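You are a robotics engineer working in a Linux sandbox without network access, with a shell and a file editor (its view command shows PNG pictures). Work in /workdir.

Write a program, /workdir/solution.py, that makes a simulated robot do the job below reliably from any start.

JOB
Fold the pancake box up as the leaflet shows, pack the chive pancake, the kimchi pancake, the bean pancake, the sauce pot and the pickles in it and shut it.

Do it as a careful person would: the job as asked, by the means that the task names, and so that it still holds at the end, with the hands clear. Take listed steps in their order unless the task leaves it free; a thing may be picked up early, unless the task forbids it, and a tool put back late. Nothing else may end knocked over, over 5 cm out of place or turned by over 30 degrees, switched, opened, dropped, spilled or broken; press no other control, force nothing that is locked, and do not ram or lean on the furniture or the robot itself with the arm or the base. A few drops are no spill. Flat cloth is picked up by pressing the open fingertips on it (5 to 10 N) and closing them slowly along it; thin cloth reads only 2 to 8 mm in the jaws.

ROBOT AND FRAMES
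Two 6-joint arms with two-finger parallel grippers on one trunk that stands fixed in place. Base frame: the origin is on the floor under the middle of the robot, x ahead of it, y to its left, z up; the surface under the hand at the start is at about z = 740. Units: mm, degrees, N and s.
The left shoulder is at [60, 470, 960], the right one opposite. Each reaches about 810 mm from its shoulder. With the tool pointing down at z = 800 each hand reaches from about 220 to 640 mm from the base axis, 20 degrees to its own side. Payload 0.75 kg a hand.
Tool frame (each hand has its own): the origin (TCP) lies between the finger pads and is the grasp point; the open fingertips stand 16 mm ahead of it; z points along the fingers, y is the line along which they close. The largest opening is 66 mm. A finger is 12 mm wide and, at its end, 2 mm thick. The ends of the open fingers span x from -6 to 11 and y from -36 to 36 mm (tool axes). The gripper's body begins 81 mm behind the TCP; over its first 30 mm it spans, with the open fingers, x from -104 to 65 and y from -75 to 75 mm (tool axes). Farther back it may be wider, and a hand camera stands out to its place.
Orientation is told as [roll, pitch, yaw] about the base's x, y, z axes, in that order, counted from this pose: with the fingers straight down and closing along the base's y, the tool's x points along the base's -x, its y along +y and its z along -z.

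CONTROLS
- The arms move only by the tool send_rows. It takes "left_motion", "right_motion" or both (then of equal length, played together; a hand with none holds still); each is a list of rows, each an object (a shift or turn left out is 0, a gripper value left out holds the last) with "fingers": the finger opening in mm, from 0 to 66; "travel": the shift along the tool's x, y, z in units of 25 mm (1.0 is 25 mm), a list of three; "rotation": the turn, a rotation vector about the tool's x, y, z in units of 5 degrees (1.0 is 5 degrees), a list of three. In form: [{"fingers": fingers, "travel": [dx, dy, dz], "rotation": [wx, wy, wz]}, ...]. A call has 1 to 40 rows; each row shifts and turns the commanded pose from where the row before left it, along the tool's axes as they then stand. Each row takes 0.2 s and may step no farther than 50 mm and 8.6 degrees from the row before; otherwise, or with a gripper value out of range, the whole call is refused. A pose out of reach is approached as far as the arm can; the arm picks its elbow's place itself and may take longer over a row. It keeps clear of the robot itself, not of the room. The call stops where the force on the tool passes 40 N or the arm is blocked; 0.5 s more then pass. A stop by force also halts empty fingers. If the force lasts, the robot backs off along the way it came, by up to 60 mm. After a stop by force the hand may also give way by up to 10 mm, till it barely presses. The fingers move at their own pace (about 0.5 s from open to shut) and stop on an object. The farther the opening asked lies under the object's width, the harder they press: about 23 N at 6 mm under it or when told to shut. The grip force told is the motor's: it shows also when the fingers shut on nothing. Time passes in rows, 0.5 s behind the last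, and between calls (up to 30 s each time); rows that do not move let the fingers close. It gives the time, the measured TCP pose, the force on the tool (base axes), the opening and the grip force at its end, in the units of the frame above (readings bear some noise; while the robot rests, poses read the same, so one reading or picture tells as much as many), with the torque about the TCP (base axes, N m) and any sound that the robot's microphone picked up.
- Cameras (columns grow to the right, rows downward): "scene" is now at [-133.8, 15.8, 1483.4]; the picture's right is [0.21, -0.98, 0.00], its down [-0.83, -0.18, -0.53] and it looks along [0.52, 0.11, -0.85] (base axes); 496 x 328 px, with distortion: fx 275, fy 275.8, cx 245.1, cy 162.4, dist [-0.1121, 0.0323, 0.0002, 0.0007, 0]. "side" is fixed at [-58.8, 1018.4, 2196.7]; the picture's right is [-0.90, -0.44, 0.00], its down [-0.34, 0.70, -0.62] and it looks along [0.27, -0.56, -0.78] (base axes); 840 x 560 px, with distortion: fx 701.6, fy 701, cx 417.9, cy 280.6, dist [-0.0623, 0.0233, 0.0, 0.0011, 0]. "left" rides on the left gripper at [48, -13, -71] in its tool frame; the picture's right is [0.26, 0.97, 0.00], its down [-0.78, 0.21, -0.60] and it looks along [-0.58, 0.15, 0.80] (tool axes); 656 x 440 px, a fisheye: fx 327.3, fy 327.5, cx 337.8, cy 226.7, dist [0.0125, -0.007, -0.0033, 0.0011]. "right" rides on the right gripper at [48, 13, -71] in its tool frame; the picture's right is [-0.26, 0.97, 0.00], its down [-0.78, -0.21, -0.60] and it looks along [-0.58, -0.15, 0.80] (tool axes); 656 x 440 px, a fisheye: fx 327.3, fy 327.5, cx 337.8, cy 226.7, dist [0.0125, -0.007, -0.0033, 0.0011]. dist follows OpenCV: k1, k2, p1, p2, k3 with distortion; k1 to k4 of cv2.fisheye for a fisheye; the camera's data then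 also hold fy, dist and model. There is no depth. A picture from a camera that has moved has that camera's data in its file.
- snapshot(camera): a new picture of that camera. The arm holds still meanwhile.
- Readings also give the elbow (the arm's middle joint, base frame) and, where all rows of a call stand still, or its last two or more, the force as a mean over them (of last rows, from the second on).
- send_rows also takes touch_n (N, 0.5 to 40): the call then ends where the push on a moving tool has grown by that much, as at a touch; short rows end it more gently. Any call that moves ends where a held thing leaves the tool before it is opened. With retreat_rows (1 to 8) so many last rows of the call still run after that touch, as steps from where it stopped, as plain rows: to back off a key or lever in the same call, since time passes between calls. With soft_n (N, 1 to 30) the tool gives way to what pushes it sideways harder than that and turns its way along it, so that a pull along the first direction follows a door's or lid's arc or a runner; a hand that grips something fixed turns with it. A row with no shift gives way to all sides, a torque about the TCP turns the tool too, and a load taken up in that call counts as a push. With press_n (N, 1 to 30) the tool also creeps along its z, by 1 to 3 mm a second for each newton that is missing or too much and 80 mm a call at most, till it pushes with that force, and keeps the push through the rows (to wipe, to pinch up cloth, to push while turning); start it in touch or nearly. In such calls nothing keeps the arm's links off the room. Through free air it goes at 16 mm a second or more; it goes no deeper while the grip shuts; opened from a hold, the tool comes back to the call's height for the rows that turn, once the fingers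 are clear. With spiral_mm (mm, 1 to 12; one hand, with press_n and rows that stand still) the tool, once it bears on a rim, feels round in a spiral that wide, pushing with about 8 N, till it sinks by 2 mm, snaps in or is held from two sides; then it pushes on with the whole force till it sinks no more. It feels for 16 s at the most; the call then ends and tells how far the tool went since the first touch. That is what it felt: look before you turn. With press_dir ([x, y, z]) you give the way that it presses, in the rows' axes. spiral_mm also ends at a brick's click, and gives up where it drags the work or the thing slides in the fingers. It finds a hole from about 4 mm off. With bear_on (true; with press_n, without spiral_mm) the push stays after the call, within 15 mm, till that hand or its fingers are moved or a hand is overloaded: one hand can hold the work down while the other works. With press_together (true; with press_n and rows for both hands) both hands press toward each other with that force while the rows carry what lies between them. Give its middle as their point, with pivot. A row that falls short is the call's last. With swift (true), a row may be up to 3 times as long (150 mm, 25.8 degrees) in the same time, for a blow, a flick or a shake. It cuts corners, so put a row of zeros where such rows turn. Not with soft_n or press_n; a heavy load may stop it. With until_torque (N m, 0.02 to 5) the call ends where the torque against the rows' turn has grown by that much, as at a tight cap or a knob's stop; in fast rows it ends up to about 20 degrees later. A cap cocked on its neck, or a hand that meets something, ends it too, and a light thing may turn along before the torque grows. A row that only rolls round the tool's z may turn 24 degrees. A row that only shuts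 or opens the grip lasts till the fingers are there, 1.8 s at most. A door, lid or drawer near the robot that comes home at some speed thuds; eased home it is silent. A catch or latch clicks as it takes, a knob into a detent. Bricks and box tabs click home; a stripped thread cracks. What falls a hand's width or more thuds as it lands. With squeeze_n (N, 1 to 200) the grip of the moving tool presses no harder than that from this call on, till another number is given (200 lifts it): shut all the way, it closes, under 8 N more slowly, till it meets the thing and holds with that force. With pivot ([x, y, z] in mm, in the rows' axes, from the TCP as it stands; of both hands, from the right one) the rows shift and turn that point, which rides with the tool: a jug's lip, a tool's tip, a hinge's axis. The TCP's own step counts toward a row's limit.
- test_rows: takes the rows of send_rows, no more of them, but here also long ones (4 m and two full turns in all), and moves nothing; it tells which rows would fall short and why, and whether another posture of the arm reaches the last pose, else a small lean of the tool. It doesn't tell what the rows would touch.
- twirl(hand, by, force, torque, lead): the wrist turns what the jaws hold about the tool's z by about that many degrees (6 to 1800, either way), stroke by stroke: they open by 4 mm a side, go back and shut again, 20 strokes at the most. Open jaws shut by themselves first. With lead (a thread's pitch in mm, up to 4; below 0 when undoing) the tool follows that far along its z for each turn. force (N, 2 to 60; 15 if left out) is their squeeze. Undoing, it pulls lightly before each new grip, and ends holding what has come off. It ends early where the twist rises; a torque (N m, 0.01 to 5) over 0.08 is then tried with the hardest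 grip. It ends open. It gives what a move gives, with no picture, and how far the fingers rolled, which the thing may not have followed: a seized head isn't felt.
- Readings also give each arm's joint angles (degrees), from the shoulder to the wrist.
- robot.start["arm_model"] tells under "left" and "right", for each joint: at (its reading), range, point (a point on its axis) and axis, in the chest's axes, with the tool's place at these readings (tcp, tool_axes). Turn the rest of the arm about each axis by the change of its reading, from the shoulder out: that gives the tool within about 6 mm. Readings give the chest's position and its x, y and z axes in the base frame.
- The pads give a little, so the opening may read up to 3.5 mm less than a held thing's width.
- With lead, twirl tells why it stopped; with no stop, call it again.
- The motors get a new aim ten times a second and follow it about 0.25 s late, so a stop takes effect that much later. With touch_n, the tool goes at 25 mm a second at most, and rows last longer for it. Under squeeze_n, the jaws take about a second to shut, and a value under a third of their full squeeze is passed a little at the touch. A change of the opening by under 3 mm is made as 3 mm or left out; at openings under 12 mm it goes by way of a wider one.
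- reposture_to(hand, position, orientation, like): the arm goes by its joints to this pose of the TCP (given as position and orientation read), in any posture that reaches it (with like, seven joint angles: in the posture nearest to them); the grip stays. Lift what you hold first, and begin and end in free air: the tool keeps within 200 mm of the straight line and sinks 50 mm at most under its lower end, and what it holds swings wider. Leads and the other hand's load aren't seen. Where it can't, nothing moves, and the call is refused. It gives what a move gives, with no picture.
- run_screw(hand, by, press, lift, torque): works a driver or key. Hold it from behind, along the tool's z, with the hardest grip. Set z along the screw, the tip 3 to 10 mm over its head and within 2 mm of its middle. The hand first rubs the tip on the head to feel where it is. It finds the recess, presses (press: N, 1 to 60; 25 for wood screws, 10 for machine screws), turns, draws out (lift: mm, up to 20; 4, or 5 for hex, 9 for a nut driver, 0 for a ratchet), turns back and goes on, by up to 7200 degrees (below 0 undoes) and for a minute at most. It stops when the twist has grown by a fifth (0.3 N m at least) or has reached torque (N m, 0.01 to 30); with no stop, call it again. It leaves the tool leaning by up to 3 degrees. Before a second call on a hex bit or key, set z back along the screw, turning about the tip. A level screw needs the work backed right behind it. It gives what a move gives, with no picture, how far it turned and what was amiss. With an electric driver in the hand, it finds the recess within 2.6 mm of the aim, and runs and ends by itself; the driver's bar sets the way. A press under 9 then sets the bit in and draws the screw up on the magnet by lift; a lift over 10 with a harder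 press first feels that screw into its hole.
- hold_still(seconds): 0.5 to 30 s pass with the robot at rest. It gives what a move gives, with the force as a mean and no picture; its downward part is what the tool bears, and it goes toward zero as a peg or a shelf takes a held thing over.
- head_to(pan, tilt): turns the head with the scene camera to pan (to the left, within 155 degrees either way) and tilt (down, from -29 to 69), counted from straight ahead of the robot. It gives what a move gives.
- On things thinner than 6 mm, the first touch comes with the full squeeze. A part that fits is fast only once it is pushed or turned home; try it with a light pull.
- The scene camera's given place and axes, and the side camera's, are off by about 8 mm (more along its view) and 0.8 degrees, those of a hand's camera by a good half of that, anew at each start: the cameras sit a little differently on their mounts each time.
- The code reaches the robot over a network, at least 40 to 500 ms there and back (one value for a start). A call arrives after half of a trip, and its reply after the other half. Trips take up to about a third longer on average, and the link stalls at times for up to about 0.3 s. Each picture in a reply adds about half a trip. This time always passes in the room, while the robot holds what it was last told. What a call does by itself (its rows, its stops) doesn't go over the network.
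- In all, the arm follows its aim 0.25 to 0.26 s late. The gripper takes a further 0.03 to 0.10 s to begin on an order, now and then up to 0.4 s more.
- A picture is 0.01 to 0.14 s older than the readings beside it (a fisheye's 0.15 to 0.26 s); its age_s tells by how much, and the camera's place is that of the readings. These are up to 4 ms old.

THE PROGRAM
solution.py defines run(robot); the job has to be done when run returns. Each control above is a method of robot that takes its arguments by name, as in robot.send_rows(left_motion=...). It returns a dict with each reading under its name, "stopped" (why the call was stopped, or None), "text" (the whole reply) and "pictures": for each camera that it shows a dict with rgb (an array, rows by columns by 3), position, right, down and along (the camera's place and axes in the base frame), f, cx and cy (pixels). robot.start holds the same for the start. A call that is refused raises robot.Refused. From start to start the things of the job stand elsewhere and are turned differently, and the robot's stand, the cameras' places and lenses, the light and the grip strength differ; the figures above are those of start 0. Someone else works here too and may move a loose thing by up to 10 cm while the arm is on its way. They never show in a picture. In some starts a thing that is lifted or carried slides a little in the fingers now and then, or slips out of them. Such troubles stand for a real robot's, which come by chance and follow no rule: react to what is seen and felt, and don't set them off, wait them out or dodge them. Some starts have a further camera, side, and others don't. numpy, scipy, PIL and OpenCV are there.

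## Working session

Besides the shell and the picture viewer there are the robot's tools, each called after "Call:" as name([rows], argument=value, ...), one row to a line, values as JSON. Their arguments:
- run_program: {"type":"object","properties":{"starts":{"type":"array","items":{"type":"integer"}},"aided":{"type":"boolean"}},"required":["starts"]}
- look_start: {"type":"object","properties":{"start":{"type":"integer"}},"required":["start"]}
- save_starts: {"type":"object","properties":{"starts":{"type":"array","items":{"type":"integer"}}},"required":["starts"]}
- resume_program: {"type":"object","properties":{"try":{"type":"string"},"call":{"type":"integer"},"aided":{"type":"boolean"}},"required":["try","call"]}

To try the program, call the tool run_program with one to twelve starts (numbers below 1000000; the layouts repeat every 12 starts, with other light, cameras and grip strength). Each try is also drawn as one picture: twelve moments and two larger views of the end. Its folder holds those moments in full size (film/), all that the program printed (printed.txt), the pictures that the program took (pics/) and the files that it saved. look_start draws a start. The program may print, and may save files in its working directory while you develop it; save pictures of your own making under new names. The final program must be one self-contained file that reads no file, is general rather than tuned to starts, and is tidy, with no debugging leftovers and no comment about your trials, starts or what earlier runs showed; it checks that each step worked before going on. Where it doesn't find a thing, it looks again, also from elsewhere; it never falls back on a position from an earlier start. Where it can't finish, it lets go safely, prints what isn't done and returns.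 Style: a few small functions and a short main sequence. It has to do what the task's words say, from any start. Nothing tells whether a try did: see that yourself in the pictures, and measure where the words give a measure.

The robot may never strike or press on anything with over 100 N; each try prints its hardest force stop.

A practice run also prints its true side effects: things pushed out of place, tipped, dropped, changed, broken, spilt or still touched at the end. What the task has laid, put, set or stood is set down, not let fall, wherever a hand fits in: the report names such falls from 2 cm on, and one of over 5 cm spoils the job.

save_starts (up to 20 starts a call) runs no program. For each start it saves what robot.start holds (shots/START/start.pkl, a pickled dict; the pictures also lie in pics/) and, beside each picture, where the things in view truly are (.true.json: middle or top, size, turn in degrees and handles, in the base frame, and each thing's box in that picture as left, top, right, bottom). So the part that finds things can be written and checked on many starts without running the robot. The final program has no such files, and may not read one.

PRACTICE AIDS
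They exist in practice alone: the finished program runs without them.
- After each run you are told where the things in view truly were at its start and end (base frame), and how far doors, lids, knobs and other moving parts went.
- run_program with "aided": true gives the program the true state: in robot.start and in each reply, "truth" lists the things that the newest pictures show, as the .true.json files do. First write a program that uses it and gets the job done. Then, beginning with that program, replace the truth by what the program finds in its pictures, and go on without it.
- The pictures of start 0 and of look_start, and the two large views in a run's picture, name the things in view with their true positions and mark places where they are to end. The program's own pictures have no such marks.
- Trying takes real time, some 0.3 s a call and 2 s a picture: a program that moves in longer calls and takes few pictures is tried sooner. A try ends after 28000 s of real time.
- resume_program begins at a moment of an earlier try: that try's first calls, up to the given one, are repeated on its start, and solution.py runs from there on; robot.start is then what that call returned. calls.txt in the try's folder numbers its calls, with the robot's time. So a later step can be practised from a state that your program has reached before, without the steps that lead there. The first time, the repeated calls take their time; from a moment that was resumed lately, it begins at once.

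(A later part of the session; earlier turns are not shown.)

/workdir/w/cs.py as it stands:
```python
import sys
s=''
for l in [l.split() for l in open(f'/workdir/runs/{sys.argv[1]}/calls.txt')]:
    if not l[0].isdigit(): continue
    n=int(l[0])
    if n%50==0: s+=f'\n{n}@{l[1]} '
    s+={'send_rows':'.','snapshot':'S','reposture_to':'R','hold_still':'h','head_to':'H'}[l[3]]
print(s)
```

```bash
cd /workdir && sed -n 1250,1574p solution.py
```

```text
    fold_flap(rig)


# ---------------------------------------------------------------- the food

LOOKOUTS = [(470, 370, 200, 0), (350, 250, 180, 0), (530, 420, 190, 25), (270, 400, 190, 0), (400, 520, 190, 10),
            (550, 240, 180, 25), (610, 450, 170, 25), (380, 370, 190, 10), (270, 570, 200, 0), (270, 220, 200, 0),
            (320, 60, 200, 10), (420, 80, 200, 15)]
ANY_YAW = range(0, 180, 10)


def survey(rig, foods):
    """Look over the table with both hands till these foods have been seen."""
    missing = list(foods)
    for x, y, z, pitch in LOOKOUTS:
        goals = {arm: rig.at([x, y * np.sign(arm.shoulder[1]), TABLE + z], lean(-X, pitch) @ DOWN, 66)
                 for arm in rig.arms if y > 150 or arm is rig.front}
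        rig.travel({arm: goal.above(headroom(rig, arm) + 20) for arm, goal in goals.items()}, headroom(rig, rig.back))
        for view in [hand_view(rig, arm) for arm in goals]:
            for food in list(missing):
                if seen := sightings(view, food):
                    rig.foods[food] = seen[0][:2]
                    missing.remove(food)
        if y < 150:
            make_way(rig, rig.front, 170)
        if not missing:
            return
    raise Trouble(f"the {missing[0].name} is not to be seen")


def make_way(rig, arm, distance):
    rig.travel({arm: rig.aimed(arm).moved(distance * rig.side(arm) * Y)}, 0)


def headroom(rig, arm):
    """How high an arm's fingertips must go to pass over the box."""
    return max(80, card(rig.angles).edges[:, 0, 2].max() + 35 if arm is rig.back else 0) if rig.angles else 50


def grip_for(arm, middle, yaws, pitch):
    """The easiest tool axes of this pitch that reach a spot with the jaws along one of the yaws, or None."""
    options = []
    for axes in [upright(yaw + half) @ rot(Y, -pitch) for yaw in yaws for half in (0, 180)]:
        tips = middle, middle + 100 * Z
        q = np.max([abs(arm.inverse(tip, axes, EASY)) for tip in tips], 0)
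        if max(np.linalg.norm(arm.wrist(tip, axes)) for tip in tips) < 582 and q[1] < 68 and q[4] < 120 and q[5] < 150:
            options.append((q[3] + q[5], axes))
    return min(options, key=lambda option: option[0], default=(0, None))[1]


def yaws_of(food, yaw, if_round=ANY_YAW):
    return [yaw] if food.length > food.width else if_round


def look_down(rig, arm, food, aside):
    """A hand's view from close above the place where a food was last seen."""
    middle, yaw = rig.foods[food]
    grips = (grip_for(arm, middle, yaws, pitch) for yaws in (yaws_of(food, yaw), ANY_YAW) for pitch in range(0, 49, 8))
    axes = next((axes for axes in grips if axes is not None), None)
    if axes is None:
        raise Trouble(f"the {food.name} lies out of reach")
    above = rig.at(middle + 95 * Z + axes @ [22, aside, 0] - 40 * axes[:, 2] * [1, 1, 0], axes, 66)
    far = np.linalg.norm((above.at - rig.aimed(arm).at)[:2]) > 70
    rig.travel({arm: above}, headroom(rig, arm) if far else 80)
    return hand_view(rig, arm)


def locate(rig, arm, food):
    """Find a food from close above; if it has gone, search the table for it."""
    for aside, most_off in ((0, 5), (0, 6), (30, 7), (-30, 9), (15, 11), (-15, 20)):
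        (middle, yaw), view = rig.foods[food], look_down(rig, arm, food, aside)
        beside = [(other, *rig.foods[other]) for other in rig.packed if other.length > other.width]
        seen = sightings(view, food, 3 * (abs(rig.frame.local(middle)) < 100).all(), beside)
        near = [place for place in seen if np.linalg.norm(place[0] - middle) < 25]
        share = share_seen(view, food, middle, yaw)
        if near:
            rig.foods[food] = near[0][:2]
            if near[0][2] < most_off:
                return near[0][:2]
        elif seen and share < 0.55:
            rig.foods[food] = seen[0][:2]
        elif aside and share < 0.2:
            survey(rig, [food])
    if share < 0.55:
        raise Trouble(f"the {food.name} is not to be seen clearly")
    return middle, yaw


def pick_up(rig, arm, food, grip):
    """Lift a food gently, unless it has been moved meanwhile. Tells whether the hand has it."""
    rig.approach(arm, grip.moved(25 * Z), 60)
    share = share_seen(hand_view(rig, arm), food, *rig.foods[food])
    if share < 0.55:
        return False
    rig.go(arm, grip, step=8)
    rig.go(arm, grip.moved(0, gap=0), wait=10, squeeze_n=4)
    rig.go(arm, rig.aimed(arm).moved(18 * Z), step=6)
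    return holding(rig, arm, food)


def holding(rig, arm, food):
    """Whether a food is felt or seen between the fingers."""
    tip, axes = arm.where()
    share = share_seen(hand_view(rig, arm), food, tip - (food.height - 12) * Z, atan(axes[1, 0], axes[0, 0]))
    return arm.opening > 25 and (share > 0.3 or arm.grip > 1.5)


def set_down(rig, arm, food, grip):
    """Take a lifted food to its goal and lower it there. Tells whether it stayed in the hand so far."""
    height, grip = headroom(rig, arm), grip.moved(0, gap=arm.gap)
    rig.go(arm, rig.aimed(arm).above(height), step=12)
    rig.play({arm: rig.swing(arm, grip.above(height), 20)})
    rig.go(arm, grip.above(65), step=15)
    if not holding(rig, arm, food):
        return False
    rig.settle(arm)
    rig.go(arm, grip.moved(20 * Z), step=8)
    rig.settle(arm, 1.5)
    rig.go(arm, grip, step=4, wait=2)
    return True


def carry(rig, arm, food, goal, yaws, steepest):
    """Pick a food up and set it down at `goal`. Tells whether the arm reaches both places."""
    middle, yaw = rig.foods[food]
    free = yaws if np.linalg.norm(goal - middle) < 25 else ANY_YAW
    for pitch in range(0, steepest + 1, 4):
        take, leave = grip_for(arm, middle, yaws_of(food, yaw, free), pitch), grip_for(arm, goal, yaws, pitch)
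        if take is not None and leave is not None:
            break
    else:
        return False
    depth = max(food.height - 14, 3 + heel(take))
    start, end = (rig.at(at + depth * Z + 8 * axes[:, 2] * [1, 1, 0], axes, 66) for at, axes in ((middle, take), (goal, leave)))
    if pick_up(rig, arm, food, start) and set_down(rig, arm, food, end):
        rig.foods[food] = goal, atan(leave[1, 0], leave[0, 0])
    loose = rig.aimed(arm).moved(0, gap=max(arm.gap, food.width + 4))
    rig.go(arm, loose, wait=4)
    rig.go(arm, loose.above(70), step=10, squeeze_n=200)
    return True


def rake(rig, arm, food):
    """Draw a food that lies too far off for a grip nearer, with both fingertips behind it."""
    middle, yaw = rig.foods[food]
    away = unit((middle - arm.shoulder) * [1, 1, 0])
    if food.length > food.width:
        away = max((rot(Z, yaw + turn) @ X for turn in (0, 90, 180, 270)), key=away.dot)
    axes = upright(atan(away[1], away[0])) @ rot(Y, -34)
    behind = middle + (22 + max(food.width, food.length * abs(away @ rot(Z, yaw) @ X)) / 2) * away + 7 * Z
    rig.approach(arm, rig.at(behind + 25 * Z, axes, 40), 60)
    rig.go(arm, rig.at(behind, axes, 40), rig.at(behind - 100 * away, axes, 40), rig.at(behind - 90 * away, axes, 40), step=6)
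    rig.foods[food] = middle - 90 * away, yaw


def work_room(rig):
    """Points of the table that the box passes over, and that the hands come close to as they fold it."""
    frames = [on_the_way(rig.frame, x, share) for x, share in ((460, 0.4), (460, 0.7), (460, 1), (410, 1), (362, 1))]
    hands = on_the_way(rig.frame, 395, 1).world([(x, y, 0) for x in (-40, 20) for y in (-215, 400, 430, 460)])
    return cKDTree(np.vstack([frame.world(card({}).edges[:, 0]) for frame in frames] + [hands]))


def set_aside(rig, arm, food):
    """Move a food to the nearest free spot within easy reach."""
    room = work_room(rig).query(rig.table)[0]
    for other, (middle, _) in rig.foods.items():
        if other is not food:
            room = np.minimum(room, np.linalg.norm(rig.table - middle, axis=1) - other.length / 2)
    reach = np.linalg.norm((rig.table - arm.shoulder)[:, :2], axis=1)
    cost = (np.linalg.norm(rig.table - rig.foods[food][0], axis=1) + 30 * np.maximum(0, food.length / 2 + 32 - room)
            + 30 * np.maximum(0, abs(reach - 420) - 130))
    if not carry(rig, arm, food, rig.table[cost.argmin()], ANY_YAW, 32):
        rake(rig, arm, food)


def arm_for(rig, food):
    return rig.arms[int(rig.foods[food][0][1] < 0)]


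def clear_table(rig):
    """Find the food, and move what lies in the way of the folding."""
    survey(rig, FOODS)
    for food in FOODS:
        arm, room = arm_for(rig, food), work_room(rig)

        def in_the_way(middle, yaw):
            half = (food.length - food.width) / 2 * rot(Z, yaw) @ X
            return room.query([middle - half, middle + half])[0].min() < food.width / 2 + 18
        tries = 0
        while in_the_way(*rig.foods[food]) and in_the_way(*locate(rig, arm, food)):
            if (tries := tries + 1) > 4:
                raise Trouble(f"the {food.name} stays in the way")
            with rig.trying():
                set_aside(rig, arm, food)
            locate(rig, arm, food)


SLOTS = [(45, 31, 90), (-45, 31, 90), (0, -50, 90), (60, -53, 50), (-61, -52, 130)]


def pack(rig, food):
    """Lay a food in its slot in the box; the slots of the long pancakes are on the side of the arm that brings them."""
    arm, (x, y, turn) = arm_for(rig, food), SLOTS[FOODS.index(food)]
    flip = rig.side(arm) if food.height < 20 else -rig.side(arm)
    for _ in range(6):
        watch(rig, *rig.arms)
        look(rig)
        make_way(rig, rig.other(arm), 90)
        goal, way = rig.frame.world([x, flip * y + 3, 3]), rig.frame.axes @ rot(Z, flip * turn) @ X
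        locate(rig, arm, food)
        with rig.trying():
            if not carry(rig, arm, food, goal, [atan(way[1], way[0])], 28):
                set_aside(rig, arm, food)
        middle, yaw = locate(rig, arm, food)
        square = food.length == food.width or abs(way @ rot(Z, yaw) @ Y) < sin(8)
        clear_of_flap = rig.frame.local(middle)[1] - food.length / 2 > -83
        if np.linalg.norm(middle - goal) < 8 and square and clear_of_flap:
            rig.packed.append(food)
            return
    raise Trouble(f"the {food.name} does not get into the box")


# ---------------------------------------------------------------- shutting

def on_lid(angle):
    """Shut fingers behind the lid, when back wall and lid together have turned by this angle."""
    at = folded("lid", np.array([-40, 295, -2]), {"back": min(angle - 6, 93), "lid": max(6, angle - 93)})
    axes = lean(-X, 10) @ lean(Y, np.interp(angle, [40, 150], [50, 45])) @ DOWN
    return pose(at, axes, push=np.interp(angle, [140, 145], [0, -3]) * Z)


def lower_lid(rig):
    """Swing the lid over till its wings are inside and its flap is just above the front wall."""
    arm, first = rig.back, rig.angles["back"] + 0.75 * rig.angles["lid"] - 4
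    hold(rig, rig.front, 0, -94, (-5, 45, 20), 52, 10)
    rig.travel({arm: on_lid(first).backed(65)}, 250)
    rig.go(arm, *map(on_lid, np.linspace(first, 100, 12)), step=10)
    rig.go(arm, *map(on_lid, range(105, 141, 5)), step=5)
    lifted = rig.aimed(rig.front).above(66)
    rig.go(rig.front, lifted, lifted.moved(10 * Z - 45 * Y))
    rig.go(arm, *map(on_lid, np.linspace(145, 163, 4)), step=5)
    rig.angles.update(back=90, lid=73)


def fork(lid, flap, more=0):
    """One fingertip on the lid and the other on the flap, when their creases stand at these angles."""
    angles = {"back": 90, "lid": lid, "flap": flap}
    upper, lower = folded("lid", np.array([35, 298, 0]), angles), folded("flap", np.array([35, 350, 0]), angles)
    span = upper - lower
    return pose(upper + Z, lean(-Y, atan(span[2], span[1])) @ DOWN, np.linalg.norm(span) + more, Y)


def tuck_flap(rig):
    """Bend the flap in behind the front wall, with a finger behind the box as a stop."""
    arm, ready = rig.front, fork(73, min(rig.angles["flap"], 75) - 3, 4)
    rig.travel({arm: ready.moved(15 * Z)})
    rig.go(arm, ready, step=8)
    stop = pose([0, 100, 36], rig.aimed(rig.back).axes)
    rig.go(rig.back, rig.aimed(rig.back).above(110), stop.moved([0, 25, 60]), stop.moved(25 * Y), stop.pushing(-2 * Y), step=10)
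    work(rig, arm, *[fork(73, flap, -2).pushing((flap - 55) / 8 * Y) for flap in (60, 75, 90, 104)], wait=3)
    work(rig, arm, *[fork(lid, flap, -2).pushing([0, 5, -2]) for lid, flap in ((77, 102), (81, 97))], step=2)
    work(rig, arm, pose([35, -94, 56], rig.aimed(arm).axes, 42, -Y, -3 * Z))


def press_lid(rig):
    """Press the lid down with one fingertip till the other stands on the front wall."""
    level = pose([35, -93, 52], DOWN, 38, -Y, -3 * Z)
    if not rig.front.push.any():
        rig.approach(rig.front, level.above(90))
    work(rig, rig.front, level, level.pushing(-10 * Z), wait=25)
    rig.play({arm: rig.line(arm, [rig.aimed(arm).above(80)], 5) for arm in rig.arms})
    rig.angles.update(lid=90, flap=90)


def lid_turn(rig):
    """How far back wall and lid have turned together. A lid that seems to be down is looked at from low behind."""
    watch(rig, *rig.arms)
    look(rig, "lid")
    if rig.angles["back"] + rig.angles["lid"] > 160:
        rig.travel({rig.back: pose([0, 165, 70], rig.tilted(rig.back, 0, 30, 75), 66)})
        look(rig, "lid")
    return rig.angles["back"] + rig.angles["lid"]


def shut(rig):
    """Close the lid, and see that it stays level with the walls."""
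    tries = 0
    while (turned := lid_turn(rig)) < 176:
        if (tries := tries + 1) > 3:
            raise Trouble("the lid does not stay down")
        with rig.trying():
            if turned < 167:
                lower_lid(rig)
                watch(rig, rig.front)
                look(rig, "flap")
                tuck_flap(rig)
            press_lid(rig)


# ---------------------------------------------------------------- the job

def get_bearings(rig):
    rig.call("head_to", pan=0, tilt=52)
    if not any(calibrate(rig) for _ in range(3)):
        raise Trouble("the hands' pictures of the box do not agree")


def pack_all(rig):
    for food in FOODS:
        pack(rig, food)


def run(robot):
    rig = Rig(robot)
    to_do = [("finding the box", get_bearings), ("making room", clear_table), ("folding the box", fold_box),
             ("packing the food", pack_all), ("shutting the lid", shut), ("taking the hands away", stand_clear)]
    try:
        while to_do:
            to_do[0][1](rig)
            del to_do[0]
    except (Trouble, robot.Refused) as trouble:
        with suppress(Trouble, robot.Refused):
            rig.let_go()
            stand_clear(rig)
        print(f"Not done: {', '.join(name for name, _ in to_do)} ({trouble}).")
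```

```bash
cd /workdir && head -5 runs/073_start203/calls.txt | cut -c1-300; for d in runs/073_start*; do echo "$(basename $d): left=$(grep -c 'left the tool' $d/calls.txt) thud=$(grep -ci thud $d/calls.txt) stop=$(grep -ci stop $d/calls.txt) sq4=$(grep -c 'squeeze_n.\{1,3\}4\b' $d/calls.txt) hold=$(grep -c hold_still $d/calls.txt) repos=$(grep -c reposture $d/calls.txt) scene=$(grep -c scene $d/calls.txt)"; done; cd w; python3 cs.py 073_start203
```

```text
1 1.3 s head_to
2 3.0 s send_rows
3 4.1 s reposture_to
4 5.1 s reposture_to
5 12.9 s send_rows
073_start192: left=0 thud=0 stop=0 sq4=0 hold=7 repos=4 scene=0
073_start193: left=0 thud=0 stop=0 sq4=0 hold=7 repos=4 scene=0
073_start194: left=0 thud=0 stop=0 sq4=0 hold=8 repos=7 scene=0
073_start195: left=0 thud=0 stop=0 sq4=0 hold=7 repos=4 scene=0
073_start196: left=0 thud=0 stop=0 sq4=0 hold=7 repos=4 scene=0
073_start197: left=0 thud=0 stop=0 sq4=0 hold=7 repos=4 scene=0
073_start198: left=0 thud=0 stop=0 sq4=0 hold=8 repos=8 scene=0
073_start199: left=0 thud=0 stop=0 sq4=0 hold=7 repos=5 scene=0
073_start200: left=0 thud=0 stop=0 sq4=0 hold=7 repos=5 scene=0
073_start201: left=0 thud=0 stop=0 sq4=0 hold=7 repos=5 scene=0
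073_start202: left=0 thud=0 stop=0 sq4=0 hold=7 repos=6 scene=0
073_start203: left=0 thud=0 stop=0 sq4=0 hold=10 repos=4 scene=0
H.RR.S.SS.SS.SS.SS.SS.SS.SS.SS.SS.SS.S....S...S..
50@99.1 .S.........S.S.....S...S...S............S.........
100@193.8 SS......SS......S.........S........h...S........SS
150@329.9 ......SS......S..........S.......h...S........h...
200@465.4 S.........h...S.........h...S........SS......S....
250@607.0 h....S........S....h....S........S....h....S......
300@740.3 ..S....h....S.......S................S............
350@876.8 ......h..............S........S...............S...
400@1028.3 ..........S............R.S............S...........
450@1198.7 ..S.............S.R..SS..S....S...S...S...........
500@1323.6 .S...SS..S....S...S....S.......S...SS..S.....S...S
550@1422.2 ....S...........S...SS...S....S...S...S.........S.
600@1532.9 ..SS...S.....S...S...S............S...SS..........
650@1655.0 .....S............SS..SS..
```

```bash
cd /workdir && ls w/*.png | head -30
```

```text
w/a.png
w/all.png
w/b.png
```

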